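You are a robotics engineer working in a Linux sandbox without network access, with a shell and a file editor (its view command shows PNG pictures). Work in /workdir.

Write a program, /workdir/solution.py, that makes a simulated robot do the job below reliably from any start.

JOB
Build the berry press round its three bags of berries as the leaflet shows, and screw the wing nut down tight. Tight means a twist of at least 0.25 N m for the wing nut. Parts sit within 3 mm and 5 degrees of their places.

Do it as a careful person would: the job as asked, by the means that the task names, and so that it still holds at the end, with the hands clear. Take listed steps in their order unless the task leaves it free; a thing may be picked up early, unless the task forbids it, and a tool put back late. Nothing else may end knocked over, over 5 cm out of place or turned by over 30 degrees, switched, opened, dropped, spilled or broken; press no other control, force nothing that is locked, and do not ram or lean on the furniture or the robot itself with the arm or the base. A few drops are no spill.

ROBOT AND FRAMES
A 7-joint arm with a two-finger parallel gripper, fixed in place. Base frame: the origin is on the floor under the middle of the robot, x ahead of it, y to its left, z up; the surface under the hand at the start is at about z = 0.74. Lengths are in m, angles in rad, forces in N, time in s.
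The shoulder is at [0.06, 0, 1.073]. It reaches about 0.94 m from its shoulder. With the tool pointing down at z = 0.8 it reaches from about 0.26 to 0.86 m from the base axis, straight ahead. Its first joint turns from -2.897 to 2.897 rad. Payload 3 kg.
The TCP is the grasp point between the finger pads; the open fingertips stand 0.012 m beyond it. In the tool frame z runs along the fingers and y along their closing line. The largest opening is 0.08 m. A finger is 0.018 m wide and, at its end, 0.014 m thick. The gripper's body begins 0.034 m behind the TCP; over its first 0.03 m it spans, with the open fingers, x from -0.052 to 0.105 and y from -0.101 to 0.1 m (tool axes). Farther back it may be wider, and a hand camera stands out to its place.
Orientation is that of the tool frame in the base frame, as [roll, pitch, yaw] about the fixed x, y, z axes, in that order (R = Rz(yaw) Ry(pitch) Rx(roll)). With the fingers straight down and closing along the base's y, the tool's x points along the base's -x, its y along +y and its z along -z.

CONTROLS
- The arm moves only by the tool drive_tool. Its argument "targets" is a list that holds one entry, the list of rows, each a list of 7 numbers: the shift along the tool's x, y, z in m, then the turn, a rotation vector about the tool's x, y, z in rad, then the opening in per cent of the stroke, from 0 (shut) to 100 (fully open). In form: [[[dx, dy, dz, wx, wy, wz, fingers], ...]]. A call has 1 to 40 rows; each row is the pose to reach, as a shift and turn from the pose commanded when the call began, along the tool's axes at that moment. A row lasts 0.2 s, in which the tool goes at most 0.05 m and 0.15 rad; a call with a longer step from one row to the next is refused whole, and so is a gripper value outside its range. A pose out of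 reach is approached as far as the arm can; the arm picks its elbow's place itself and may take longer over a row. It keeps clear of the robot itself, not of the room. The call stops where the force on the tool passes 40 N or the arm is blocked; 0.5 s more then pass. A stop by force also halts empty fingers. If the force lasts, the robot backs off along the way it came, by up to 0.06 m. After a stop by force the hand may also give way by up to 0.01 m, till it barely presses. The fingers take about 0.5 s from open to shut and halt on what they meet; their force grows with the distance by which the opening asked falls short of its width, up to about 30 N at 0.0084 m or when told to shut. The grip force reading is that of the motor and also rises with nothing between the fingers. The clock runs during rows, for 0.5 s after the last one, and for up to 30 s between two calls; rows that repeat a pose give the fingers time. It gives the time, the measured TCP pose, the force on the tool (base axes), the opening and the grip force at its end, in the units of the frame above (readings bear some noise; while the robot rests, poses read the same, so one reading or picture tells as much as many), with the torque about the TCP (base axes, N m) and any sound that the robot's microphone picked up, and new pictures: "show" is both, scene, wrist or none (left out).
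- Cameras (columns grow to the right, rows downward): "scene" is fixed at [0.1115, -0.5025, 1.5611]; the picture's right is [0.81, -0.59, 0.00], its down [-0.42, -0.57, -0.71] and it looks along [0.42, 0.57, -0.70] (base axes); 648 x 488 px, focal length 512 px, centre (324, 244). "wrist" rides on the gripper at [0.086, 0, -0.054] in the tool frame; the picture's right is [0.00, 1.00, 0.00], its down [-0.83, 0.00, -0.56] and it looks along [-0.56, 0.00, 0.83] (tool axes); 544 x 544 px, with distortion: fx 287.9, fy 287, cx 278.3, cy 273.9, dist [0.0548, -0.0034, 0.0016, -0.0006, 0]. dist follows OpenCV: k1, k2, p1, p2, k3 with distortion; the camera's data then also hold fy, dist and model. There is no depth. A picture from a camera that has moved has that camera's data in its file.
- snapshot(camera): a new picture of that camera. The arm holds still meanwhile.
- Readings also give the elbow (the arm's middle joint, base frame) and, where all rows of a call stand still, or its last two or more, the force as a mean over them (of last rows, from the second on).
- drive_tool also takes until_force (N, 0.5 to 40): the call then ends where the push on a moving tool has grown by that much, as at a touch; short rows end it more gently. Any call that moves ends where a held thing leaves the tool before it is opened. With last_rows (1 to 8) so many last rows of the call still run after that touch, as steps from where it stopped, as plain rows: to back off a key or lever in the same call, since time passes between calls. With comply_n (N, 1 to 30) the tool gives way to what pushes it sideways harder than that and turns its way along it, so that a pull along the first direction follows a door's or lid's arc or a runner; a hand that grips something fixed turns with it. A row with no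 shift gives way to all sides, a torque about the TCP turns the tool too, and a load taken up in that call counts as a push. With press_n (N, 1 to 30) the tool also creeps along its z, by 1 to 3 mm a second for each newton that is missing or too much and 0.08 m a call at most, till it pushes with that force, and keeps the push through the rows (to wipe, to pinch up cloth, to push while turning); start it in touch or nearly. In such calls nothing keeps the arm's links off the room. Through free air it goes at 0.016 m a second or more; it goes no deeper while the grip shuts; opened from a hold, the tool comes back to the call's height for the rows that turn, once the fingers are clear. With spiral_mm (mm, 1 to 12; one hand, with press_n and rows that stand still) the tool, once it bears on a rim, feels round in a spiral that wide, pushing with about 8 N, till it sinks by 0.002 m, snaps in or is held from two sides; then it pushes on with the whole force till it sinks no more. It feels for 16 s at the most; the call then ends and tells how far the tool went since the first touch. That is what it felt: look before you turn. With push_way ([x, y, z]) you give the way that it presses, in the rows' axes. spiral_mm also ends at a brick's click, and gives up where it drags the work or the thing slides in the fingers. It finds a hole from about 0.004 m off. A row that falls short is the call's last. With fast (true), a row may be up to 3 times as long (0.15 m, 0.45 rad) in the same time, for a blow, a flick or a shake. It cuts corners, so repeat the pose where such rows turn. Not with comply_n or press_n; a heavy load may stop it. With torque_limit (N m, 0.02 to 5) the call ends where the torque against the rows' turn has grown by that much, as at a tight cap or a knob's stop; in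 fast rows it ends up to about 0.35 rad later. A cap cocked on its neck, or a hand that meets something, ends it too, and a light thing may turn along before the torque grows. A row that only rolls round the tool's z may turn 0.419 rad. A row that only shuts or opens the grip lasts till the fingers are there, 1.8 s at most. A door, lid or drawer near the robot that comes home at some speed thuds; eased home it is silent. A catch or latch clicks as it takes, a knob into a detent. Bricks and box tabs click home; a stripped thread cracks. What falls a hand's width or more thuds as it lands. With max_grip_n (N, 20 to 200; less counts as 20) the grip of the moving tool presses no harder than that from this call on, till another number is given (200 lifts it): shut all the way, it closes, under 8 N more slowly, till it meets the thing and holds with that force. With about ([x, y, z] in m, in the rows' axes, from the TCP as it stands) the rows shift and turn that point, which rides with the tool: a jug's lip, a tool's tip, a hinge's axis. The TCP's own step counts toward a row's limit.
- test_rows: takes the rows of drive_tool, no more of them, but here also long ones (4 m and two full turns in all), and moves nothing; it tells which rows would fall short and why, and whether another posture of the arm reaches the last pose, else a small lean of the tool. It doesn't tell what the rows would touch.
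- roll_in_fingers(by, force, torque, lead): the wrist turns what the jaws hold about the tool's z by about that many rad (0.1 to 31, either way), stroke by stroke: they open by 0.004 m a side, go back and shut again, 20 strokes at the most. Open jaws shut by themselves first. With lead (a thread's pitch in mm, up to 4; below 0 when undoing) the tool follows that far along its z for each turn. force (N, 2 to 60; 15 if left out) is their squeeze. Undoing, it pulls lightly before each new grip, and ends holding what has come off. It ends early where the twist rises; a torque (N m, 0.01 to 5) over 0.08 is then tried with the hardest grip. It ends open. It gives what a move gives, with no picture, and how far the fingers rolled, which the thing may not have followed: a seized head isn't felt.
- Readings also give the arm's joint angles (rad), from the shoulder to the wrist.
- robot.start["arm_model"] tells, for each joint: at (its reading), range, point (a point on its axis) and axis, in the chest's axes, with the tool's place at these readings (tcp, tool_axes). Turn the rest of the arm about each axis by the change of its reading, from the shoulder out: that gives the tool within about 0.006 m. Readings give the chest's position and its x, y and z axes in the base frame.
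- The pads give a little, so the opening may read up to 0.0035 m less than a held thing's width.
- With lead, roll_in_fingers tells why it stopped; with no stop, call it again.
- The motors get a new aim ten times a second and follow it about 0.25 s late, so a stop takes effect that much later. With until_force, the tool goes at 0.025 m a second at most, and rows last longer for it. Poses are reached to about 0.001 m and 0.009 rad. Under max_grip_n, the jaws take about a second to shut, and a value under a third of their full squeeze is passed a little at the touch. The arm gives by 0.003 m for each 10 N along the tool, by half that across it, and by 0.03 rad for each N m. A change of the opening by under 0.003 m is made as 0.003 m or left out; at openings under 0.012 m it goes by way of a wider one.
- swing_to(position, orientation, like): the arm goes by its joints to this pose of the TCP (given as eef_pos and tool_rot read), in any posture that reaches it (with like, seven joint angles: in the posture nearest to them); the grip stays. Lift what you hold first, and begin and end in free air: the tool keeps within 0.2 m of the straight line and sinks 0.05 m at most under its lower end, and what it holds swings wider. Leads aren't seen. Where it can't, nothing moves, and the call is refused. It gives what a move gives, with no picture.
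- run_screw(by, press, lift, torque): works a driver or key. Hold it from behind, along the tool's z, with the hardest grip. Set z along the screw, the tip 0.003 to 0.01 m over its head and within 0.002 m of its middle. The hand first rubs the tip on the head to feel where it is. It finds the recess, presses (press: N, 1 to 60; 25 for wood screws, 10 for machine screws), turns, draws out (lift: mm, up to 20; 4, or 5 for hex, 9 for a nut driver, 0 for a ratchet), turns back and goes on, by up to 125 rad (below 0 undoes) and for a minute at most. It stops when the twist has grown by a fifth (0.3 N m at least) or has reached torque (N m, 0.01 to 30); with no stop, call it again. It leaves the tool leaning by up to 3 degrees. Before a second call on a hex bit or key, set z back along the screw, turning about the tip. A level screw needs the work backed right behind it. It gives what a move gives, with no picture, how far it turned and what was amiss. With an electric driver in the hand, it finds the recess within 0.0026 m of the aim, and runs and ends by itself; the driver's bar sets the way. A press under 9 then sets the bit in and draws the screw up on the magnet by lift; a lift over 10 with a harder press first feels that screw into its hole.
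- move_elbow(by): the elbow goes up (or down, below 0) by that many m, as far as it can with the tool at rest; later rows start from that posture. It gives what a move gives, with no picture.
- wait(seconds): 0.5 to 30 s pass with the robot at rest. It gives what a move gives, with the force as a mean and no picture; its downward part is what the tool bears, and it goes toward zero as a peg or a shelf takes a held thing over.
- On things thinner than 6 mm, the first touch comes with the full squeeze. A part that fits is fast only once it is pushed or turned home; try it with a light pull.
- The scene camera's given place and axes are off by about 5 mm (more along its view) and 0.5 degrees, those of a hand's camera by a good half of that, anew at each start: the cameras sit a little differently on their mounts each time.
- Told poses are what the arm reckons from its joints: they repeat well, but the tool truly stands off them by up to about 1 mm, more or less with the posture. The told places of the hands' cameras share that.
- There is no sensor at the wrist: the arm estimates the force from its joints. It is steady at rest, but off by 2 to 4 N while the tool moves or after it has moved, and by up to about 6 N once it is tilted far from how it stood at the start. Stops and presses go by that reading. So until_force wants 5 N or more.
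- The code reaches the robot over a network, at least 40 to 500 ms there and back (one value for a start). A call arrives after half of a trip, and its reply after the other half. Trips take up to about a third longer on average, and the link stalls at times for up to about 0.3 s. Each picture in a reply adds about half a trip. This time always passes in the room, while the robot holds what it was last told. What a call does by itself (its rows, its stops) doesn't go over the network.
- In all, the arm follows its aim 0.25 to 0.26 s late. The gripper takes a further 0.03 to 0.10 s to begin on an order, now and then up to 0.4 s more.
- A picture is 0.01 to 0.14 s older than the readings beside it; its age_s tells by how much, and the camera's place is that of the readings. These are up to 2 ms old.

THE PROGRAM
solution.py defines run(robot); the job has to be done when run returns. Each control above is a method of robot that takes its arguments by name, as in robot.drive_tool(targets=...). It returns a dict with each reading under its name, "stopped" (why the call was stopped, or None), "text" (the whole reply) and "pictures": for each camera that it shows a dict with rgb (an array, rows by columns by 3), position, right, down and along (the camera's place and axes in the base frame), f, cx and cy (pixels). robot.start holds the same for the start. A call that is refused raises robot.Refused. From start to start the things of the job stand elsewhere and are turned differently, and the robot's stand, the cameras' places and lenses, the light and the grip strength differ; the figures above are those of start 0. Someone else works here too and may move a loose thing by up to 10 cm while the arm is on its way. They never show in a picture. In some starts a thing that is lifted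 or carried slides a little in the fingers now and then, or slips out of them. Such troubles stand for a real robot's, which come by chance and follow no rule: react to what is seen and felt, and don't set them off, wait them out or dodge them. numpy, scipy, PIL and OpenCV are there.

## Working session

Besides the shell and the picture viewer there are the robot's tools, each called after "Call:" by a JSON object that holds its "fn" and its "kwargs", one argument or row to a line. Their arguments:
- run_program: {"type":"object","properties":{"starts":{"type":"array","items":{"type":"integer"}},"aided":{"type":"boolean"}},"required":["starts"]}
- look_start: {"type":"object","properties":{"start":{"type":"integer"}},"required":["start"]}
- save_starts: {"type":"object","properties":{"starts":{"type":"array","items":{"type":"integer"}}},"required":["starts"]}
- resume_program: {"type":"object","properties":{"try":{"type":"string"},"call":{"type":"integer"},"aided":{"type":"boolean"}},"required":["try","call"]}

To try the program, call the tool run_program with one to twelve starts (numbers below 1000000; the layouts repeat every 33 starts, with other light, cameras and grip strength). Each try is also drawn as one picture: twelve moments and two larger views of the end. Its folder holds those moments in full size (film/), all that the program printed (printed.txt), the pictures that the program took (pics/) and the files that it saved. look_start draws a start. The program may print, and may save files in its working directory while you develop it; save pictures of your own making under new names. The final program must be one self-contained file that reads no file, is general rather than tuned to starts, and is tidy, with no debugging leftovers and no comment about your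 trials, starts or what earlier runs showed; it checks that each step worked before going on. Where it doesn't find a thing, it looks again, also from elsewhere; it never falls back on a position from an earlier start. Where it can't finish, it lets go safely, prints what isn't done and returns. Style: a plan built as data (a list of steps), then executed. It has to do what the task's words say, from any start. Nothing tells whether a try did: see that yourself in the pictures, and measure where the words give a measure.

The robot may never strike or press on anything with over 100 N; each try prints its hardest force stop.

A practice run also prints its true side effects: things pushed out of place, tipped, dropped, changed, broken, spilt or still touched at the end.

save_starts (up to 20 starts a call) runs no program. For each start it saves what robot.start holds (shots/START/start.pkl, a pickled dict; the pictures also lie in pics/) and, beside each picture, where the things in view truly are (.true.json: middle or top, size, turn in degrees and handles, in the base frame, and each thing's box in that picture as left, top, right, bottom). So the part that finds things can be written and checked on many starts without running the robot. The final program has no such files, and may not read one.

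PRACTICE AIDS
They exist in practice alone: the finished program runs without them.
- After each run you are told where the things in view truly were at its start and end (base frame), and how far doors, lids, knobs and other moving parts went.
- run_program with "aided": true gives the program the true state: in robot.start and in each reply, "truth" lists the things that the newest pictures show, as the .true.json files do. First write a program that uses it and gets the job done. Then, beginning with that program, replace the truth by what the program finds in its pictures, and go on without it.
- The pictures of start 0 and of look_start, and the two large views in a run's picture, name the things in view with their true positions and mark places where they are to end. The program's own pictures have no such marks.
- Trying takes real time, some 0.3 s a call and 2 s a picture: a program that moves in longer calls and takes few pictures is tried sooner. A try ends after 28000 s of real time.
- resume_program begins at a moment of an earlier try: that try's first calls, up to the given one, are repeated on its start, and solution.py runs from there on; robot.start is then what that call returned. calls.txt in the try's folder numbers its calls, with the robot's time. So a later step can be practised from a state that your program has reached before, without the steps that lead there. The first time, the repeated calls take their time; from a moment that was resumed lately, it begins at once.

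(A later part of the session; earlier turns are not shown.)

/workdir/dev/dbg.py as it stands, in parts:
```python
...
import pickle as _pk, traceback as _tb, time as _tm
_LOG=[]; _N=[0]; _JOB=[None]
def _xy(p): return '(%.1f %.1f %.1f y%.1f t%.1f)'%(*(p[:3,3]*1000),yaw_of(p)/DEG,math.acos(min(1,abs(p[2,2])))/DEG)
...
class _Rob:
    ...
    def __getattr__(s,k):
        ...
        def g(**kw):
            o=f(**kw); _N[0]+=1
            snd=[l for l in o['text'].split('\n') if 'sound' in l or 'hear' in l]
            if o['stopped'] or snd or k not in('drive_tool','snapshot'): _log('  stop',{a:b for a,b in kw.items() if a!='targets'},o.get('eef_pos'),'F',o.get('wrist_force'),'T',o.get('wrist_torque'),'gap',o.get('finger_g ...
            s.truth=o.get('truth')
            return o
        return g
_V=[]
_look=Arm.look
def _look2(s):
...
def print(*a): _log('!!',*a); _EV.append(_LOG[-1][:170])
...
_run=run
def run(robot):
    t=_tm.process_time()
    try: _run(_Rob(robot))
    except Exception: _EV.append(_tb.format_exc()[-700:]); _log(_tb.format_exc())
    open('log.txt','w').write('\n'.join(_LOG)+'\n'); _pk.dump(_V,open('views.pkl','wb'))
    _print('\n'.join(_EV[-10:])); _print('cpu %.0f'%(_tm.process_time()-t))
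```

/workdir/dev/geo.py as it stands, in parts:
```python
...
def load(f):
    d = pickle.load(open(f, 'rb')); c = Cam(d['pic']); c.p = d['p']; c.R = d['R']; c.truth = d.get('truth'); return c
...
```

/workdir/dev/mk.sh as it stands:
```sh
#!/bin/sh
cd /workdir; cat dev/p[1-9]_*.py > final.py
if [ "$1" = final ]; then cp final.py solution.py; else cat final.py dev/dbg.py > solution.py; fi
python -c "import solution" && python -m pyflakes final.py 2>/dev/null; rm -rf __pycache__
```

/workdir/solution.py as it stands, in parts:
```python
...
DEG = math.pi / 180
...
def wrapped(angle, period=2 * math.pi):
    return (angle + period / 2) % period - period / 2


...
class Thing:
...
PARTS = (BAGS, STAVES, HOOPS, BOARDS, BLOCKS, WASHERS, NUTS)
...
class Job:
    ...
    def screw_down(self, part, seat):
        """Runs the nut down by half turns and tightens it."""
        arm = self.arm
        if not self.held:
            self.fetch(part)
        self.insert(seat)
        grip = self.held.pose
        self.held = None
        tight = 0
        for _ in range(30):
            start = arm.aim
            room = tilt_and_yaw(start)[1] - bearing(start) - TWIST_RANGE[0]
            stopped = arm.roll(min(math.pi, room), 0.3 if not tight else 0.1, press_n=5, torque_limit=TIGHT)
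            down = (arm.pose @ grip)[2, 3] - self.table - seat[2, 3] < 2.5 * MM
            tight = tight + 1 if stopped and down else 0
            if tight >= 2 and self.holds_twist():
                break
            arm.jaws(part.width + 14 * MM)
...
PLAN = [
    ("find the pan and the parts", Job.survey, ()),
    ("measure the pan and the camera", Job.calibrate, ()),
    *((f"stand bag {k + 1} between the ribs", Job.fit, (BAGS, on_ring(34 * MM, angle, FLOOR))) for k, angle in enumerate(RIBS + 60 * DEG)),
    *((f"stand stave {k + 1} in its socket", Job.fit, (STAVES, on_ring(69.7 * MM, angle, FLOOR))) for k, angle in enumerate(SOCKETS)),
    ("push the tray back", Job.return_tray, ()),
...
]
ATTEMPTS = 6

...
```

```bash
cd /workdir && cut -c1-260 runs/018_start0/log.txt | head -330
```

```text
[0 0s] STEP find the pan and the parts
[6 14s] stock True pan (617.7 87.9 740.0 y-174.8 t0.5) trays ['(622.9 -245.3 740.0 y-0.6 t0.0)', '(626.1 401.2 740.0 y-4.6 t0.0)'] ['hoop(693 -201 744)', 'washer(614 -340 752)', 'block(698 -338 744)', 'board(534 -182 744)', 'bag(729 391 744)', 'stave(633 352 7
[6 14s] STEP measure the pan and the camera
[16 43s] mount [ 86.8  -1.3 -54.7] pan (617.0 91.5 740.1 y-175.1 t0.0)
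[16 43s] STEP stand bag 1 between the ribs
[19 53s]   close True bag (737.3 486.8 744.1 y-0.0 t0.0) hand (738.9 483.8 883.0 y10.0 t21.0)
[26 71s]   track bag held 0.69 n 126 [ 0.8 -0.4 -0.4] [-0.6  0.1 -0.2]
[26 71s]   track pan  0.86 n 616 [0.1 0.  0. ] [ 0.  -0.   0.1]
[28 73s]   track bag held 0.70 n 124 [ 0.6 -0.  -0.3] [ 0.1 -0.1  0. ]
[28 73s]   track pan  0.91 n 518 [0.1 0.1 0. ] [-0.  -0.  -0.1]
[30 75s]   stop {'until_force': 9.0} [0.6038, 0.0592, 0.8454] F [0.3, -0.2, 1.5] T [-0.24, 0.09, 0.08] gap 0.0451 stopped in row 11: the force on the tool changed by as much as was asked; the commanded pose now lies on the r 
[30 78s]   in (-0.8 -0.1 1.0 y0.2 t0.1) F [0.3, -0.2, 1.5]
[33 82s]   track pan  0.90 n 649 [-0.2 -0.   0. ] [-0. -0.  0.]
[33 82s]   track bag  0.75 n 136 [ 0.7 -1.2  0. ] [ 0.  0. -0.]
[33 82s] STEP stand bag 2 between the ribs
[35 90s]   close True bag (730.3 396.8 744.1 y0.0 t0.0) hand (728.8 391.7 883.1 y-30.0 t13.0)
[44 107s]   track bag held 0.63 n 128 [ 0.4 -0.1 -0.6] [0.  0.4 0. ]
[44 107s]   track pan  0.90 n 645 [ 0.2 -0.  -0. ] [-0. -0.  0.]
[46 110s]   track bag held 0.64 n 127 [-0.5 -0.1  0.2] [ 0.5 -0.   0.1]
[46 110s]   track pan  0.91 n 464 [-0.2 -0.   0. ] [ 0.   0.  -0.1]
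[50 117s]   in (-0.2 0.4 0.6 y0.3 t0.3) F [0.2, 0.0, 5.1]
[53 121s]   track pan  0.90 n 611 [-0.1 -0.   0. ] [-0.  -0.   0.1]
[53 121s]   track bag  0.75 n 136 [0.7 1.1 0. ] [-0.  0. -0.]
[53 121s] STEP stand bag 3 between the ribs
[55 124s]   close True bag (722.6 306.8 744.1 y-0.0 t0.0) hand (721.1 302.4 882.6 y-140.2 t13.3)
[63 139s]   track bag held 0.71 n 126 [ 0.8 -0.6 -0.4] [-0.3  0.1 -0.1]
[63 139s]   track pan  0.87 n 659 [-0.3 -0.   0. ] [-0.   0.  -0.1]
[65 142s]   track bag held 0.49 n 127 [-0.2  0.1  0.1] [-0.6 -0.4 -0.1]
[65 142s]   track pan  0.87 n 430 [ 0.4 -0.  -0. ] [ 0.  -0.   0.1]
[67 143s]   stop {'until_force': 9.0} [0.5986, 0.1192, 0.8449] F [1.4, -2.9, 3.3] T [0.28, 0.21, 0.04] gap 0.0458 stopped in row 10: the force on the tool changed by as much as was asked; the commanded pose now lies on the r 
[67 146s]   in (0.1 -0.6 0.6 y-0.1 t0.9) F [1.4, -2.9, 3.3]
[70 150s]   track pan  0.89 n 633 [-0.1 -0.1 -0. ] [-0. -0.  0.]
[70 150s]   track bag  0.78 n 96 [0.9 0.1 0. ] [-0.  0. -0.]
[70 150s] STEP stand stave 1 in its socket
[72 154s]   close True stave (543.9 311.5 744.1 y175.0 t0.0) hand (542.6 306.3 928.5 y-6.0 t0.2)
[78 165s]   track stave held 0.73 n 83 [ 0.3 -0.2  0.3] [-0.1 -1.  -0.1]
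[78 165s]   track pan  0.88 n 620 [-0.2  0.  -0. ] [-0.   0.  -0.1]
[80 167s]   track stave held 0.90 n 83 [ 0. -0. -0.] [-0.  0. -0.]
[80 167s]   track pan  0.87 n 451 [-0.   0.1 -0. ] [0. 0. 0.]
[81 170s]   in (-0.0 -0.8 8.1 y0.1 t0.4) F [0.0, 0.0, 1.2]
[84 173s]   track pan  0.87 n 567 [ 0.2 -0.2 -0. ] [-0.  0.  0.]
[84 173s]   track stave  0.86 n 165 [ 0.2 -1.4  1.5] [ 0.1  0.1 -0.1]
[84 173s] STEP stand stave 2 in its socket
[86 178s]   close True stave (547.5 361.4 744.1 y175.4 t0.0) hand (548.6 358.5 928.6 y-3.6 t0.1)
[95 192s]   track stave held 0.75 n 83 [ 0.5 -0.1  0.2] [-0.3 -0.9 -0. ]
[95 192s]   track pan  0.85 n 613 [-0.1 -0.  -0. ] [-0.  -0.   0.1]
[97 195s]   track stave held 0.91 n 83 [ 0.1 -0.  -0.1] [ 0.   0.1 -0. ]
[97 195s]   track pan  0.82 n 471 [0.1 0.3 0. ] [-0.   0.  -0.1]
[99 198s]   in (0.3 -0.7 7.9 y0.1 t0.4) F [-1.1, -2.0, 2.0]
[102 202s]   track pan  0.83 n 556 [-0.1  0.  -0. ] [-0.   0.  -0.1]
[102 202s]   track stave  0.85 n 165 [ 1.2 -0.9  0.8] [-0.  -0.1 -0.1]
[102 202s] STEP stand stave 3 in its socket
[104 206s]   close True stave (551.7 411.3 744.1 y175.4 t0.0) hand (552.4 408.4 928.9 y-3.8 t0.3)
[111 217s]   track stave held 0.69 n 85 [ 0.  -0.1  0.4] [ 0.4 -0.6 -0. ]
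[111 217s]   track pan  0.85 n 559 [-0.2 -0.2 -0. ] [-0.  -0.   0.1]
[113 220s]   track stave held 0.85 n 84 [ 0.6 -0.  -0.1] [ 0.  -0.2 -0. ]
[113 220s]   track pan  0.87 n 392 [0.6 0.2 0. ] [ 0. -0. -0.]
[114 222s]   in (0.1 -0.2 8.7 y-0.1 t0.3) F [-2.1, -0.5, 1.5]
[117 226s]   track pan  0.86 n 507 [-0.2 -0.3 -0. ] [-0.  0. -0.]
[117 226s]   track stave  0.72 n 167 [0.9 0.3 0.3] [ 0.1  0.1 -0.2]
[117 226s] STEP stand stave 4 in its socket
[119 230s]   close True stave (628.7 304.6 744.1 y175.1 t0.0) hand (626.6 299.4 928.8 y-4.4 t0.3)
[125 242s]   track stave held 0.80 n 83 [-0.1 -0.2  0.5] [ 0.2 -1.  -0.1]
[125 242s]   track pan  0.85 n 556 [ 0.3  0.3 -0. ] [-0.   0.   0.2]
[127 245s]   track stave held 0.60 n 83 [-0.  0.  0.] [ 0.1 -0.   0. ]
[127 245s]   track pan  0.83 n 297 [-0.5  0.1  0. ] [ 0.  -0.  -0.2]
[131 251s]   in (0.7 -0.0 7.7 y0.2 t0.1) F [-0.4, -2.2, 2.6]
[134 255s]   track pan  0.80 n 482 [-0.2  0.1  0. ] [0.  0.  0.2]
[134 255s]   track stave  0.86 n 138 [-0.6 -0.2  0.3] [ 0.2 -0.3  0.3]
[134 255s] STEP stand stave 5 in its socket
[136 259s]   close True stave (630.2 354.8 744.1 y175.5 t0.0) hand (632.6 352.0 929.1 y175.4 t0.1)
[144 272s]   track stave held 0.78 n 83 [-0.3 -0.2  0.7] [-0.2 -0.9 -0.1]
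[144 272s]   track pan  0.80 n 544 [ 0.  -0.4 -0. ] [-0.  -0.  -0.2]
[146 274s]   track stave held 0.65 n 83 [-0.2  0.1  0.1] [0.2 0.  0. ]
[146 274s]   track pan  0.83 n 331 [0.  0.1 0. ] [0.  0.  0.2]
[148 278s]   in (-0.6 0.3 8.5 y-0.4 t0.1) F [1.1, 0.9, 1.8]
[151 281s]   track pan  0.79 n 465 [-0.1  0.1  0. ] [ 0.  -0.  -0.1]
[151 281s]   track stave  0.79 n 140 [ 0.5 -1.3  0.6] [-0.  -0.5 -0.1]
[151 281s] STEP stand stave 6 in its socket
[153 286s]   close True stave (553.8 461.0 744.1 y175.6 t0.0) hand (556.7 458.0 928.8 y174.5 t0.3)
[159 297s]   track stave held 0.75 n 83 [-0.4 -0.1  0.7] [-0.3 -0.7 -0.1]
[159 297s]   track pan  0.80 n 457 [ 1.2 -0.2 -0. ] [-0. -0.  0.]
[161 300s]   track stave held 0.86 n 83 [ 0.5 -0.1 -0.3] [-0.1  0.1 -0.1]
[161 300s]   track pan  0.84 n 351 [-0.8  0.3 -0. ] [-0.  -0.  -0.1]
[164 304s]   in (0.2 0.5 8.2 y0.2 t0.2) F [0.3, 1.2, 1.7]
[167 308s]   track pan  0.82 n 427 [ 0.2 -0.2 -0. ] [-0.  -0.  -0.2]
[167 308s]   track stave  0.82 n 166 [-0.5  1.8  1. ] [ 0.  -0.1  0.2]
[167 308s] STEP stand stave 7 in its socket
[169 312s]   close True stave (634.4 404.4 744.1 y175.8 t0.0) hand (637.1 401.4 929.1 y175.6 t0.2)
[175 322s]   track stave held 0.81 n 83 [ 0.1 -0.1  0.7] [-0.2 -0.8 -0.1]
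[175 322s]   track pan  0.78 n 438 [ 0.4  0.3 -0. ] [ 0.  -0.   0.3]
[177 325s]   track stave held 0.85 n 83 [ 1.  -0.  -0.5] [ 0.  -0.2  0. ]
[177 325s]   track pan  0.79 n 355 [-0.3  0.2 -0. ] [-0.  -0.  -0.4]
[181 332s]   in (-0.3 0.6 8.6 y0.1 t0.4) F [1.8, 1.2, 2.8]
[184 335s]   track pan  0.76 n 410 [-0.2 -0.2 -0. ] [ 0.  -0.   0.1]
[184 335s]   track stave  0.79 n 165 [-1.1  1.   0.8] [ 0.1 -0.1  0.2]
[184 335s] STEP stand stave 8 in its socket
[186 339s]   close True stave (558.1 510.8 744.1 y175.3 t0.0) hand (561.1 507.6 928.6 y174.7 t0.3)
[195 354s]   track stave held 0.84 n 83 [ 1.8 -0.1 -0.6] [-0.3 -1.2 -0.1]
[195 354s]   track pan  0.77 n 410 [-0.1  0.4 -0. ] [0.  0.  0.3]
[197 356s]   track stave held 0.89 n 83 [-0.6 -0.1  0.8] [-0.1  0.5 -0.1]
[197 356s]   track pan  0.83 n 329 [-0.3 -0.2 -0. ] [ 0.  -0.  -0.3]
[199 360s]   in (-0.2 0.4 8.2 y0.3 t0.3) F [-0.4, 0.4, 3.3]
[202 364s]   track pan  0.79 n 373 [-0.1 -0.  -0. ] [ 0. -0.  0.]
[202 364s]   track stave  0.83 n 166 [-1.2  0.   1.2] [-0.  -0.2 -0. ]
[202 364s] STEP stand stave 9 in its socket
[204 368s]   close True stave (638.2 454.2 744.1 y175.7 t0.0) hand (640.6 450.9 929.0 y175.3 t0.2)
[210 378s]   track stave held 0.79 n 83 [-0.3 -0.1  0.5] [-0.1 -0.9 -0.1]
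[210 378s]   track pan  0.75 n 401 [ 0.2 -0.2 -0. ] [0.  0.  0.4]
[212 380s]   track stave held 0.87 n 83 [ 0.3 -0.  -0.2] [ 0. -0. -0.]
[212 380s]   track pan  0.78 n 308 [ 0.1 -0.3 -0. ] [ 0.  -0.  -0.1]
[214 384s]   in (-0.8 0.1 8.1 y0.2 t0.7) F [0.1, -2.1, 4.1]
[217 388s]   track pan  0.78 n 356 [ 0.1  0.2 -0. ] [ 0.  -0.   0.1]
[217 388s]   track stave  0.85 n 165 [-1.3 -0.6  0.9] [ 0.   0.1 -0.2]
[217 388s] STEP stand stave 10 in its socket
[219 392s]   close True stave (642.0 504.1 744.1 y175.5 t0.0) hand (644.7 500.5 928.6 y175.1 t0.1)
[225 402s]   track stave held 0.69 n 83 [ 0.4 -0.  -0.1] [ 0.1 -1.3 -0. ]
[225 402s]   track pan  0.75 n 382 [-0.2  0.3 -0. ] [0. 0. 0.]
[227 405s]   track stave held 0.60 n 81 [-1.7 -0.1  0. ] [-0.1  4.4 -0.1]
[227 405s]   track pan  0.76 n 255 [-0.1 -0.4 -0. ] [ 0.   0.  -0.3]
[231 409s]   stop {'until_force': 9.0} [0.5573, 0.1271, 0.9063] F [0.6, -0.9, 0.2] T [-0.18, 0.0, -0.01] gap 0.0091 stopped in row 7: the force on the tool changed by as much as was asked; the commanded pose now lies on the ro 
[234 413s]   track stave held 0.54 n 81 [ 0.5 -0.  -0.4] [-0.4  0.1 -0. ]
[234 413s]   track pan  0.77 n 252 [0.1 0.1 0. ] [0.  0.  0.1]
[237 416s]   stop {'until_force': 9.0} [0.5571, 0.1259, 0.9058] F [0.4, 0.7, 0.2] T [-0.28, 0.12, 0.0] gap 0.0091 stopped in row 7: the force on the tool changed by as much as was asked; the commanded pose now lies on the ro 
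[240 421s]   track stave held 0.58 n 82 [ 0.7 -0.1 -0.6] [-0.2  0.5 -0. ]
[240 421s]   track pan  0.76 n 239 [-0.  0.  0.] [-0.  0. -0.]
[244 425s]   stop {'until_force': 9.0} [0.557, 0.1288, 0.9061] F [1.5, 0.9, -0.3] T [-0.2, 0.11, 0.09] gap 0.0091 stopped in row 7: the force on the tool changed by as much as was asked; the commanded pose now lies on the ro 
[247 430s]   track stave held 0.60 n 84 [-0.3  0.   1.4] [-0.3 -4.5  0. ]
[247 430s]   track pan  0.75 n 239 [-0.1 -0.2  0. ] [ 0.  0. -0.]
[250 434s]   in (0.3 0.8 8.0 y-0.0 t0.3) F [0.5, -0.2, 3.2]
[253 438s]   track pan  0.78 n 329 [0.2 0.2 0. ] [0.  0.  0.1]
[253 438s]   track stave  0.86 n 138 [-0.8 -0.5  0.2] [ 0.2  0.2 -0. ]
[253 438s] STEP push the tray back
[253 438s] STEP put the hoop over the staves
[255 442s]   close True hoop (694.8 -198.1 744.1 y0.0 t0.0) hand (626.6 -163.9 837.9 y-120.2 t0.1)
[264 456s]   track hoop held 0.82 n 118 [ 0.7 -0.4  0.5] [ 0.3 -0.1  0.5]
[264 456s]   track pan  0.81 n 279 [-0.1 -0.1 -0. ] [ 0.   0.  -0.1]
[266 458s]   track hoop held 0.86 n 117 [ 0.1  0.  -0.2] [0.  0.1 0.1]
[266 458s]   track pan  0.75 n 257 [-0.   0.2  0. ] [ 0.  0. -0.]
[268 460s]   stop {'until_force': 9.0} [0.5499, 0.125, 0.9036] F [-0.6, -0.5, 0.0] T [-0.07, -0.06, -0.04] gap 0.0136 stopped in row 10: the force on the tool changed by as much as was asked; the commanded pose now lies on the r 
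[268 463s]   in (-0.2 0.6 5.8 y-0.2 t0.2) F [-0.6, -0.5, 0.0]
[271 466s]   track pan  0.76 n 306 [-0.1 -0.1 -0. ] [ 0. -0.  0.]
[271 466s]   track hoop  0.88 n 321 [-0.4  0.4 -0.7] [ 0.1  0.1 -0. ]
[271 466s] STEP lay the board on the bags
[273 470s]   close True board (535.1 -179.1 744.1 y89.3 t0.0) hand (533.6 -152.2 840.8 y-91.3 t0.1)
[281 483s]   track board held 0.81 n 247 [-0.6 -0.2 -0. ] [-0.2  0.  -0.1]
[283 484s]   track board held 0.82 n 247 [ 0. -0. -0.] [-0. -0.  0.]
[284 493s]   in (0.2 -0.3 -0.1 y-0.1 t0.2) F [1.1, 1.7, 3.1]
[287 496s]   track board  0.85 n 296 [ 0.1  0.3 -0.1] [ 0.2  0.2 -0.2]
[287 496s] STEP put the block on the board
[289 501s]   close True block (699.8 -335.0 744.1 y0.0 t0.0) hand (697.3 -338.1 838.0 y-89.9 t0.3)
[296 514s]   track block held 0.75 n 87 [ 0.4 -0.2 -0. ] [-0.1  0.2  0. ]
[296 514s]   track pan  0.79 n 154 [-0.1 -0.2  0. ] [ 0.  -0.   0.1]
[298 516s]   track block held 0.77 n 87 [ 0.1 -0.  -0.1] [ 0.   0.1 -0. ]
[298 516s]   track pan  0.82 n 142 [-0.1  0.2 -0. ] [ 0. -0.  0.]
[300 523s]   in (0.0 0.5 0.2 y-0.0 t0.1) F [-0.9, -1.7, 6.2]
[303 526s]   track pan  0.77 n 171 [ 0.3 -0.   0. ] [-0.   0.   0.2]
[303 526s]   track block  0.84 n 114 [-0.   0.7  1. ] [ 0.2 -0.2 -0. ]
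[303 526s] STEP put the washer on the block
[305 531s]   close True washer (614.4 -333.2 744.1 y0.0 t0.0) hand (612.6 -340.7 831.7 y-80.1 t0.1)
[312 543s]   track washer held 0.72 n 58 [ 1.4 -0.2 -6.2] [-0.  -1.5 -0. ]
[312 543s]   track pan  0.78 n 166 [-0.3 -0.2 -0. ] [0. 0. 0.]
[314 545s]   track washer held 0.72 n 58 [ 1.3 -0.1 -0.9] [-0.1  0.8 -0. ]
[314 545s]   track pan  0.85 n 127 [ 0.3  0.  -0. ] [0. 0. 0.]
[316 549s]   in (0.1 0.1 7.8 y-0.1 t0.6) F [1.7, 0.2, -1.6]
[319 552s]   track pan  0.77 n 173 [-0.3 -0.1  0. ] [-0.   0.  -0.2]
[319 552s]   track washer  0.88 n 57 [ 0.3  0.4 -0.5] [ 0.2  0.1 -0. ]
[319 552s] STEP screw the wing nut down tight
[321 557s]   close True nut (532.6 -316.7 744.1 y89.5 t0.0) hand (527.3 -319.6 837.8 y-91.1 t0.1)
[330 572s]   track nut held 0.68 n 118 [-0.4  0.   0.2] [0.4 0.2 0.1]
[330 572s]   track pan  0.85 n 137 [ 0.1 -0.3  0. ] [-0. -0. -0.]
[332 574s]   track nut held 0.65 n 118 [ 0.3  0.  -0.2] [-0.2  0.1 -0.1]
[332 574s]   track pan  0.86 n 134 [0.2 0.1 0. ] [-0. -0.  0.]
[335 577s]   stop {'until_force': 9.0} [0.6171, 0.0914, 0.9527] F [0.6, 1.1, -0.1] T [-0.09, 0.21, 0.02] gap 0.0304 stopped in row 9: the force on the tool changed by as much as was asked; the commanded pose now lies on the ro 
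[335 580s]   in (0.2 -0.1 10.3 y-0.1 t0.2) F [0.6, 1.1, -0.1]
[376 662s]   stop {'until_force': 12} [0.6226, 0.0905, 0.9675] F [1.8, 0.6, 1.7] T [-0.24, 0.12, -0.15] gap 0.0444 stopped in row 4: the force on the tool changed by as much as was asked; the commanded pose now lies on the ro 
[406 723s]   stop {'until_force': 12} [0.609, 0.1045, 0.9574] F [-1.4, -0.6, 1.9] T [-0.04, -0.12, -0.04] gap 0.0451 stopped in row 7: the force on the tool changed by as much as was asked; the commanded pose now lies on the ro 
[420 750s]   stop {'press_n': 5, 'torque_limit': 0.55} [0.6162, 0.0912, 0.9507] F [-0.5, -3.5, -0.3] T [0.05, -0.18, -0.37] gap 0.0304 stopped in row 7: the torque grew by the amount asked; the commanded pose is now the measured one 
[423 754s]   stop {'press_n': 5, 'torque_limit': 0.55} [0.6154, 0.0911, 0.9505] F [-3.1, 0.3, 0.5] T [0.12, 0.04, 0.34] gap 0.0304 stopped in row 3: the torque grew by the amount asked; the commanded pose is now the measured one 
[426 758s]   stop {'press_n': 5, 'torque_limit': 0.55} [0.6151, 0.0909, 0.9506] F [0.0, -1.7, -0.4] T [0.09, 0.19, 0.01] gap 0.0311 stopped in row 2: the torque grew by the amount asked; the commanded pose is now the measured one 
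[429 761s]   stop {'press_n': 5, 'torque_limit': 0.55} [0.6148, 0.092, 0.9504] F [1.6, 0.9, -1.1] T [-0.19, 0.15, 0.22] gap 0.0308 stopped in row 2: the torque grew by the amount asked; the commanded pose is now the measured one 
[432 765s]   stop {'press_n': 5, 'torque_limit': 0.55} [0.6144, 0.0924, 0.9499] F [1.7, 0.9, -0.4] T [0.04, 0.13, 0.39] gap 0.0304 stopped in row 2: the torque grew by the amount asked; the commanded pose is now the measured one 
[435 768s]   stop {'press_n': 5, 'torque_limit': 0.55} [0.6144, 0.0925, 0.9493] F [0.8, 0.4, -1.2] T [-0.05, 0.04, 0.14] gap 0.0311 stopped in row 2: the torque grew by the amount asked; the commanded pose is now the measured one 
[441 778s]   stop {'press_n': 5, 'torque_limit': 0.55} [0.6155, 0.0928, 0.949] F [-0.2, 0.3, -2.0] T [0.06, -0.04, -0.26] gap 0.0304 stopped in row 2: the torque grew by the amount asked; the commanded pose is now the measured one 
[444 781s]   stop {'press_n': 5, 'torque_limit': 0.55} [0.6165, 0.0934, 0.9488] F [2.7, 2.2, -2.0] T [-0.2, 0.0, 0.24] gap 0.0308 stopped in row 2: the torque grew by the amount asked; the commanded pose is now the measured one 
[447 785s]   stop {'press_n': 5, 'torque_limit': 0.55} [0.6162, 0.0938, 0.9479] F [0.6, -0.9, -1.4] T [0.14, 0.13, 0.44] gap 0.0304 stopped in row 3: the torque grew by the amount asked; the commanded pose is now the measured one 
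[450 788s]   stop {'press_n': 5, 'torque_limit': 0.55} [0.6172, 0.0944, 0.9476] F [3.9, 1.2, -2.1] T [-0.11, 0.03, -0.01] gap 0.0311 stopped in row 2: the torque grew by the amount asked; the commanded pose is now the measured one 
[453 791s]   stop {'press_n': 5, 'torque_limit': 0.55} [0.6169, 0.094, 0.9474] F [-1.6, 0.6, -0.8] T [-0.11, 0.05, 0.38] gap 0.0308 stopped in row 2: the torque grew by the amount asked; the commanded pose is now the measured one 
[456 795s]   stop {'press_n': 5, 'torque_limit': 0.55} [0.6175, 0.0956, 0.9471] F [3.8, 0.8, -0.4] T [-0.17, 0.09, 0.14] gap 0.0304 stopped in row 3: the torque grew by the amount asked; the commanded pose is now the measured one 
[459 798s]   stop {'press_n': 5, 'torque_limit': 0.55} [0.6172, 0.0945, 0.9468] F [1.0, -2.5, 0.2] T [0.01, 0.24, 0.48] gap 0.0308 stopped in row 3: the torque grew by the amount asked; the commanded pose is now the measured one 
[462 801s]   stop {'press_n': 5, 'torque_limit': 0.55} [0.6172, 0.0964, 0.9465] F [3.1, 0.6, -1.9] T [0.01, -0.04, 0.32] gap 0.0308 stopped in row 3: the torque grew by the amount asked; the commanded pose is now the measured one 
[465 805s]   stop {'press_n': 5, 'torque_limit': 0.55} [0.6164, 0.0962, 0.946] F [-1.2, -0.8, -1.2] T [-0.08, 0.05, 0.36] gap 0.0308 stopped in row 3: the torque grew by the amount asked; the commanded pose is now the measured one 
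[468 808s]   stop {'press_n': 5, 'torque_limit': 0.55} [0.617, 0.0974, 0.9461] F [2.7, -0.8, -0.1] T [-0.01, 0.01, 0.19] gap 0.0304 stopped in row 3: the torque grew by the amount asked; the commanded pose is now the measured one 
[470 812s] !! screw the wing nut down tight: the nut does not get tight
[476 822s] stock False pan (617.1 91.1 740.1 y-174.9 t0.0) trays ['(623.8 407.0 740.1 y-4.6 t0.0)', '(628.2 -242.2 740.1 y-0.2 t0.0)'] []
[492 854s] stock False pan (617.1 91.1 740.1 y-174.9 t0.0) trays ['(624.8 405.6 740.1 y-4.6 t0.0)', '(627.7 -241.7 740.1 y-0.2 t0.0)'] []
[492 854s] !! screw the wing nut down tight: no nut is to be seen
[498 879s] stock False pan (617.1 91.1 740.1 y-174.9 t0.0) trays ['(628.0 -241.5 740.1 y-0.2 t0.0)', '(624.1 405.4 740.1 y-4.6 t0.0)'] []
[514 911s] stock False pan (617.1 91.1 740.1 y-174.9 t0.0) trays ['(624.9 405.7 740.1 y-4.6 t0.0)', '(628.1 -241.9 740.1 y-0.2 t0.0)'] []
[514 911s] !! screw the wing nut down tight: no nut is to be seen
[520 936s] stock False pan (617.1 91.1 740.1 y-174.9 t0.0) trays ['(628.7 -238.1 740.1 y-0.2 t0.0)', '(624.1 407.3 740.1 y-4.6 t0.0)'] []
[536 968s] stock False pan (617.1 91.1 740.1 y-174.9 t0.0) trays ['(624.8 405.8 740.1 y-4.6 t0.0)', '(628.7 -241.5 740.1 y-0.2 t0.0)'] []
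[536 968s] !! screw the wing nut down tight: no nut is to be seen
[542 993s] stock False pan (617.1 91.1 740.1 y-174.9 t0.0) trays ['(624.7 407.3 740.1 y-4.7 t0.0)', '(627.9 -237.7 740.1 y-0.2 t0.0)'] []
[558 1025s] stock False pan (617.1 91.1 740.1 y-174.9 t0.0) trays ['(624.8 405.9 740.1 y-4.6 t0.0)', '(628.0 -241.7 740.1 y-0.2 t0.0)'] []
[558 1025s] !! screw the wing nut down tight: no nut is to be seen
[564 1049s] stock False pan (617.1 91.1 740.1 y-174.9 t0.0) trays ['(624.7 405.7 740.1 y-4.6 t0.0)', '(628.0 -241.5 740.1 y-0.2 t0.0)'] []
[580 1081s] stock False pan (617.1 91.1 740.1 y-174.9 t0.0) trays ['(624.9 405.8 740.1 y-4.6 t0.0)', '(628.1 -241.7 740.1 y-0.3 t0.0)'] []
[580 1081s] !! screw the wing nut down tight: no nut is to be seen
[580 1081s] STEP let go
[581 1097s] !! Not done: screw the wing nut down tight
```

View /workdir/runs/018_start0/film.png

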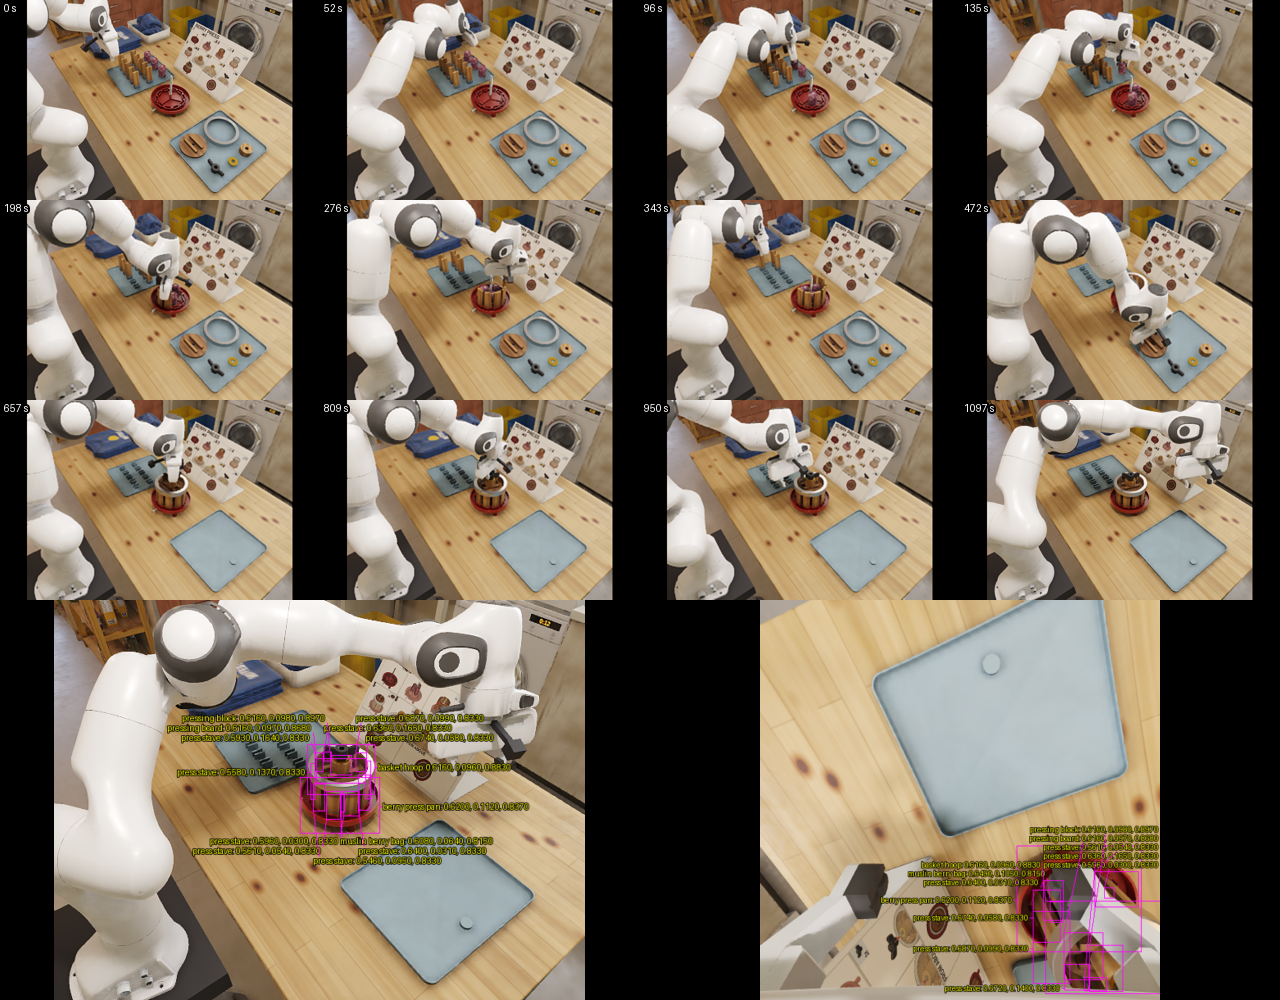

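```bash
cd /workdir && ls runs/018_start0 runs/018_start0/film; sed -n 333,426p runs/018_start0/calls.txt | cut -c1-330
```

```text
runs/018_start0:
calls.txt
film
film.png
log.txt
pics
printed.txt
solution.py
views.pkl

runs/018_start0/film:
00_0s.png
01_52s.png
02_96s.png
03_135s.png
04_198s.png
05_276s.png
06_343s.png
07_472s.png
08_657s.png
09_809s.png
10_950s.png
11_1097s.png
333 575.8 s drive_tool
334 577.2 s drive_tool
335 579.6 s drive_tool
336 582.4 s drive_tool
337 583.8 s drive_tool
338 585.0 s drive_tool
339 587.2 s drive_tool
340 590.1 s drive_tool
341 591.3 s drive_tool
342 594.1 s drive_tool
343 595.8 s drive_tool
344 597.0 s drive_tool
345 599.1 s drive_tool
346 602.2 s drive_tool
347 603.4 s drive_tool
348 606.1 s drive_tool
349 608.2 s drive_tool
350 609.3 s drive_tool
351 611.7 s drive_tool
352 614.6 s drive_tool
353 615.8 s drive_tool
354 618.7 s drive_tool
355 620.7 s drive_tool
356 621.9 s drive_tool
357 624.1 s drive_tool
358 627.1 s drive_tool
359 628.8 s drive_tool
360 631.7 s drive_tool
361 633.7 s drive_tool
362 634.9 s drive_tool
363 637.1 s drive_tool
364 640.1 s drive_tool
365 641.3 s drive_tool
366 644.1 s drive_tool
367 646.1 s drive_tool
368 647.3 s drive_tool
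369 649.5 s drive_tool
370 652.5 s drive_tool
371 654.2 s drive_tool
372 657.0 s drive_tool
373 659.0 s drive_tool
374 660.2 s drive_tool
375 662.4 s drive_tool
376 663.8 s drive_tool
377 665.0 s drive_tool
378 667.8 s drive_tool
379 669.8 s drive_tool
380 671.0 s drive_tool
381 673.1 s drive_tool
382 676.1 s drive_tool
383 677.3 s drive_tool
384 680.1 s drive_tool
385 681.5 s drive_tool
386 682.7 s drive_tool
387 684.9 s drive_tool
388 687.9 s drive_tool
389 689.0 s drive_tool
390 691.8 s drive_tool
391 693.9 s drive_tool
392 695.0 s drive_tool
393 697.2 s drive_tool
394 700.2 s drive_tool
395 701.4 s drive_tool
396 704.2 s drive_tool
397 706.6 s drive_tool
398 707.8 s drive_tool
399 710.0 s drive_tool
400 713.0 s drive_tool
401 714.2 s drive_tool
402 717.0 s drive_tool
403 719.4 s drive_tool
404 720.6 s drive_tool
405 722.8 s drive_tool
406 724.9 s drive_tool
407 726.1 s drive_tool
408 728.9 s drive_tool
409 730.0 s drive_tool
410 731.2 s drive_tool
411 733.4 s drive_tool
412 736.4 s drive_tool
413 737.6 s drive_tool
414 740.4 s drive_tool
415 742.2 s drive_tool
416 743.4 s drive_tool
417 745.5 s drive_tool
418 748.5 s drive_tool
419 749.7 s drive_tool
420 751.9 s drive_tool
421 753.1 s drive_tool
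422 754.3 s drive_tool
423 755.3 s drive_tool
424 756.9 s drive_tool
425 758.1 s drive_tool
426 759.1 s drive_tool
```

```bash
cd /workdir && cat dev/e11.py | head -80; cat dev/e12.py | head -60; tail -40 runs/015_start0/printed.txt | cut -c1-200
```

```text
def run(robot):
    a = Arm(robot); a.grip=0
    c=np.array([0.6171,0.0914,0]); rad=math.radians
    y=rad(185); R=down(y); a.yaw=y
    def tr(o,k): print([ (t['name'],t.get('centre'),t.get('yaw')) for t in o['truth'] if any(w in t['name'] for w in k)])
    for k in range(14):
        rows=[[0,0,0,0,0,math.pi/10*(j+1),0] for j in range(10)]
        a.last=robot.drive_tool(targets=[rows],press_n=5,torque_limit=0.5); a.rep('turn %d'%k); print(a.last['tool_rot'],a.last['clock'])
        if a.last['stopped']: print(a.last['text']); break
        a.yaw=y-rad(180)
        z=a.p[2]; a.jaw(0.045,1); a.go(c+[0,0,z+0.026],yaw=a.yaw)
        a.last=robot.drive_tool(targets=[[[0,0,0,0,0,-math.pi/8*(j+1),a.grip] for j in range(8)]]); a.yaw=y
        a.go(c+[0,0,z],R,yaw=y,step=0.01); a.jaw(0,1)
    o=a.snap('t0'); tr(o,['pan','nut','washer','board'])
    for k in range(12):
        a.last=robot.drive_tool(targets=[[[0,0,0,0,0,0.03,0]]]); a.rep('more'); print(a.last['tool_rot'])
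        if abs(a.last['wrist_torque'][2])>1.2: break
    o=a.snap('t1'); tr(o,['pan','nut','washer','board'])
    a.jaw(0.045,1); a.rep('open'); a.go(a.p+[0,0,0.08],yaw=a.yaw-2); o=a.snap('t2'); tr(o,['pan','nut','washer','board'])
def run(robot):
    a = Arm(robot); a.grip=0
    def tr(o,k): print([ (t['name'],t.get('centre'),t.get('yaw')) for t in o['truth'] if any(w in t['name'] for w in k)])
    def turn(w,n=1,**kw):
        a.last=robot.drive_tool(targets=[[[0,0,0,0,0,w*(j+1),a.grip] for j in range(n)]],**kw)
        l=a.last; print('%.3f T %.2f gap %.4f z %.4f'%(l['tool_rot'][2],l['wrist_torque'][2],l['finger_gap'],l['eef_pos'][2]),(l['stopped'] or '')[:40], [k for k in l['text'].split('\n') if 'sound' in k or 'hear' in k])
    a.jaw(0.04); turn(0); a.jaw(0); turn(0)
    print('undo'); 
    for k in range(6): turn(-0.015)
    a.snap('u0')
    a.jaw(0.04); turn(0); a.jaw(0); turn(0)
    print('tighten')
    turn(0.1,12,torque_limit=0.55); a.snap('u1'); a.jaw(0.04); turn(0); a.jaw(0); turn(0)
    turn(0.1,12,torque_limit=0.55); a.snap('u2'); a.jaw(0.04); turn(0); a.jaw(0); turn(0)
    turn(0.05,12,torque_limit=0.55); o=a.snap('u3'); tr(o,['pan','board'])
    for k in range(10):
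        turn(0.02)
    o=a.snap('u4'); tr(o,['pan','board'])
eef_pos: [0.6167, 0.0913, 0.9414]
tool_rot: [-3.142, -0.002, -0.491]
wrist_force: [0.0, -0.5, -1.9]
wrist_torque: [-0.13, -0.01, 0.22]
finger_gap: 0.0304
grip_force: 30.4
joint angles: [0.363, 0.22, -0.204, 2.149, 0.061, 0.777, -2.531]
elbow: [0.2038, 0.0371, 1.3642]
joints allow a turn about the tool's z of: [5.236, -1.222]
chest position: [-0.0002, -0.0001, 1.073]
chest axes: [[1.0, 0.0, 0.0], [0.0, 1.0, 0.0], [0.0, 0.0, 1.0]]
stopped in row 4: the torque grew by the amount asked; the commanded pose is now the measured one
[('berry press pan', [0.601, 0.09, 0.837], -85.0), ('pressing board', [0.617, 0.092, 0.868], -85.0), ('thrust washer', [0.616, 0.091, 0.915], -90.0)]
more [0.6168, 0.0913, 0.9414] F [0.2, -0.1, -2.0] T [0.1, -0.05, 0.5] gap 0.0304 29.8  []
[3.142, -0.002, -0.511]
more [0.6167, 0.0913, 0.9414] F [1.4, 1.0, -1.9] T [-0.26, 0.15, 0.37] gap 0.0308 29.9  []
[-3.141, -0.002, -0.543]
more [0.6167, 0.0914, 0.9414] F [2.4, 1.2, -3.6] T [-0.25, 0.35, 0.38] gap 0.0311 30.0  []
[-3.141, -0.002, -0.579]
more [0.6166, 0.0915, 0.9414] F [-0.1, -0.1, -2.2] T [0.04, -0.16, 0.25] gap 0.0311 29.9  []
[3.142, -0.002, -0.607]
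more [0.6165, 0.0915, 0.9415] F [0.0, 0.4, -1.6] T [-0.16, -0.09, 0.28] gap 0.0315 29.9  []
[3.142, -0.002, -0.634]
more [0.6164, 0.0916, 0.9415] F [0.5, 0.9, -1.0] T [-0.11, 0.06, 0.25] gap 0.0315 30.3  []
[-3.141, -0.001, -0.667]
more [0.6163, 0.0917, 0.9415] F [0.8, -0.8, -1.0] T [0.02, 0.06, 0.23] gap 0.0318 30.0  []
[-3.141, -0.002, -0.698]
more [0.6166, 0.0915, 0.9415] F [0.9, -0.5, 0.3] T [-0.21, 0.31, 0.02] gap 0.0318 30.1  []
[3.141, -0.001, -0.728]
more [0.6165, 0.0916, 0.9415] F [1.6, -0.3, -0.3] T [-0.1, 0.3, 0.22] gap 0.0318 29.6  []
[-3.141, -0.002, -0.757]
more [0.6164, 0.0916, 0.9416] F [0.1, 0.7, 1.1] T [-0.28, 0.12, 0.02] gap 0.0318 29.8  []
[-3.141, -0.002, -0.794]
more [0.6164, 0.0917, 0.9416] F [0.4, 1.6, -1.5] T [-0.32, 0.07, 0.06] gap 0.0318 30.3  []
[-3.141, -0.001, -0.82]
more [0.6166, 0.0915, 0.9416] F [2.0, 0.8, -1.6] T [-0.22, 0.35, 0.07] gap 0.0318 30.1  []
[3.142, -0.002, -0.851]
[('berry press pan', [0.601, 0.09, 0.837], -85.0), ('pressing board', [0.617, 0.092, 0.868], -85.0), ('thrust washer', [0.616, 0.091, 0.915], -90.0)]
open [0.6167, 0.0913, 0.9416] F [1.8, 0.5, -2.4] T [-0.16, 0.11, -0.11] gap 0.0448 0.0  []
[('berry press pan', [0.601, 0.09, 0.837], -85.0), ('pressing board', [0.617, 0.092, 0.868], -85.0), ('thrust washer', [0.616, 0.091, 0.915], -90.0)]
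```

```bash
cd /workdir && python - <<'E'
s=open('dev/dbg.py').read()
s=s.replace("""            s.truth=o.get('truth')
""","""            s.truth=o.get('truth')
            if k!='snapshot':
                a=_JOB[0].arm.aim if _JOB[0] else None; r=kw.get('targets',[[[0]*7]])[0]
                _ALL.append('%d %.1f %s n%d last%s %s -> %s rpy%s F%s T%s gap %.4f j7 %.2f %s'%(_N[0],o['clock'],k,len(r),np.round(np.array(r[-1])*[1000,1000,1000,1/DEG,1/DEG,1/DEG,1],1).tolist(),{a:b for a,b in kw.items() if a!='targets'},np.round(np.array(o['eef_pos'])*1000,1).tolist(),np.round([wrapped(o['tool_rot'][0]-math.pi)/DEG,o['tool_rot'][1]/DEG,wrapped(o['tool_rot'][2]-math.pi)/DEG],1).tolist(),o['wrist_force'],o['wrist_torque'],o['finger_gap'],o.get('joint angles',o.get('joint_angles',[0]))[-1],(o['stopped'] or '')[:60]))
""")
s=s.replace("_LOG=[];","_RESUME=None\n_ALL=[]; _LOG=[];")
s=s.replace("""    try: _run(_Rob(robot))
""","""    try:
        rob=_Rob(robot)
        if _RESUME:
            st,step,call=_pk.loads(_RESUME); _N[0]=call
            rob.start={**rob.wait(seconds=0.5),'pictures':rob.snapshot(camera='wrist')['pictures']}
            while not PLAN[0][0].startswith(step): PLAN.pop(0)
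            init=Job.__init__
            def init2(j,r):
                init(j,r); P={p.shape.name:p for p in PARTS}; T=lambda L:[Thing(P[n],p) for n,p in L]
                j.arm.mount,j.pan,j.table,j.trays,j.loose,j.built=st['mount'],st['pan'],st['table'],st['trays'],T(st['loose']),T(st['built'])
                j.held=(T(st['held'])+[None])[0]; j.arm.opening=0.0 if j.held else j.arm.gap
                for k,v in st.get('more',{}).items(): setattr(j,k,v)
            Job.__init__=init2
        _run(rob)
""")
s=s.replace("open('log.txt','w')","open('all.txt','w').write('\\n'.join(_ALL)+'\\n'); open('log.txt','w')")
open('dev/dbg.py','w').write(s)
E
cat > dev/res.py <<'E'
# usage: res.py run view_n step_prefix  -> solution.py resumes with the state saved at that view
import sys,pickle,glob,subprocess
subprocess.run(['/workdir/dev/mk.sh'])
d=glob.glob('/workdir/runs/%s*'%sys.argv[1])[0]; n=int(sys.argv[2])
V=pickle.load(open(d+'/views.pkl','rb')); st=[v for v in V if v['n']<=n][-1]; st.pop('truth',None)
s=open('/workdir/solution.py').read().replace('_RESUME=None','_RESUME=%r'%pickle.dumps((st,sys.argv[3],n)))
open('/workdir/solution.py','w').write(s); print(d,'state of view',st['n'],'held',[h[0] for h in st['held']],'built',len(st['built']),'loose',len(st['loose']))
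E
python - <<'E'
import pickle
r=pickle.load(open('/workdir/shots/0/start.pkl','rb')); print(r.keys())
E
python dev/res.py 018 332 screw
sed -i 's/^ATTEMPTS = 6/ATTEMPTS = 1/; s/for _ in range(30):/for _ in range(16):/' solution.py
```

```text
dict_keys(['stopped', 'text', 'clock', 'eef_pos', 'tool_rot', 'wrist_force', 'wrist_torque', 'finger_gap', 'grip_force', 'joint angles', 'elbow', 'chest position', 'chest axes', 'pictures', 'arm_model'])
/workdir/runs/018_start0 state of view 332 held ['nut'] built 17 loose 0
```

Call:
{"fn": "resume_program", "kwargs": {
  "try": "018_start0",
  "call": 332
}}

```text
start 0: the program ran to its end; ended at 782 s after 107 calls; force stops 0; side effects: none; picture: runs/019_start0/film.png
truly, at the start (base frame, m): berry press pan middle [0.601, 0.091, 0.837], turned -85.0 degrees; muslin berry bag middle [0.737, 0.487, 0.783], turned -95.0 degrees; muslin berry bag middle [0.729, 0.397, 0.783], turned -95.0 degrees; muslin berry bag middle [0.722, 0.307, 0.783], turned -95.0 degrees; press stave middle [0.558, 0.511, 0.801], turned -95.0 degrees; press stave middle [0.554, 0.461, 0.801], turned -95.0 degrees; press stave middle [0.55, 0.411, 0.801], turned -95.0 degrees; press stave middle [0.546, 0.361, 0.801], turned -95.0 degrees; press stave middle [0.542, 0.312, 0.801], turned -95.0 degrees; press stave middle [0.643, 0.504, 0.801], turned -95.0 degrees; press stave middle [0.639, 0.454, 0.801], turned -95.0 degrees; press stave middle [0.635, 0.404, 0.801], turned -95.0 degrees; press stave middle [0.631, 0.355, 0.801], turned -95.0 degrees; press stave middle [0.627, 0.305, 0.801], turned -95.0 degrees; basket hoop middle [0.694, -0.197, 0.754], turned -91.0 degrees; pressing board middle [0.534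, -0.179, 0.758], turned -91.0 degrees
truly, at the end (base frame, m): berry press pan middle [0.591, 0.088, 0.837], turned -108.0 degrees; muslin berry bag middle [0.584, 0.063, 0.815], turned -27.0 degrees; press stave middle [0.645, 0.14, 0.834], turned -126.0 degrees; press stave middle [0.67, 0.063, 0.834], turned 162.0 degrees; press stave middle [0.565, 0.027, 0.833], turned -126.0 degrees; press stave middle [0.539, 0.062, 0.833], turned -162.0 degrees; press stave middle [0.538, 0.105, 0.833], turned 162.0 degrees; press stave middle [0.564, 0.14, 0.833], turned -54.0 degrees; press stave middle [0.605, 0.154, 0.833], turned -90.0 degrees; press stave middle [0.67, 0.105, 0.834], turned -161.0 degrees; press stave middle [0.646, 0.029, 0.834], turned -54.0 degrees; press stave middle [0.606, 0.014, 0.833], turned 91.0 degrees; basket hoop middle [0.601, 0.084, 0.884], turned -103.0 degrees; pressing board middle [0.606, 0.084, 0.868], turned -103.0 degrees; pressing block middle [0.606, 0.084, 0.897], turned -107.0 degrees; thrust washer middle [0.606, 0.084, 0.915], turned -119.0 degrees
[438 781s] !! screw the wing nut down tight: the nut does not get tight
[439 782s] !! Not done: screw the wing nut down tight
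cpu 1
```

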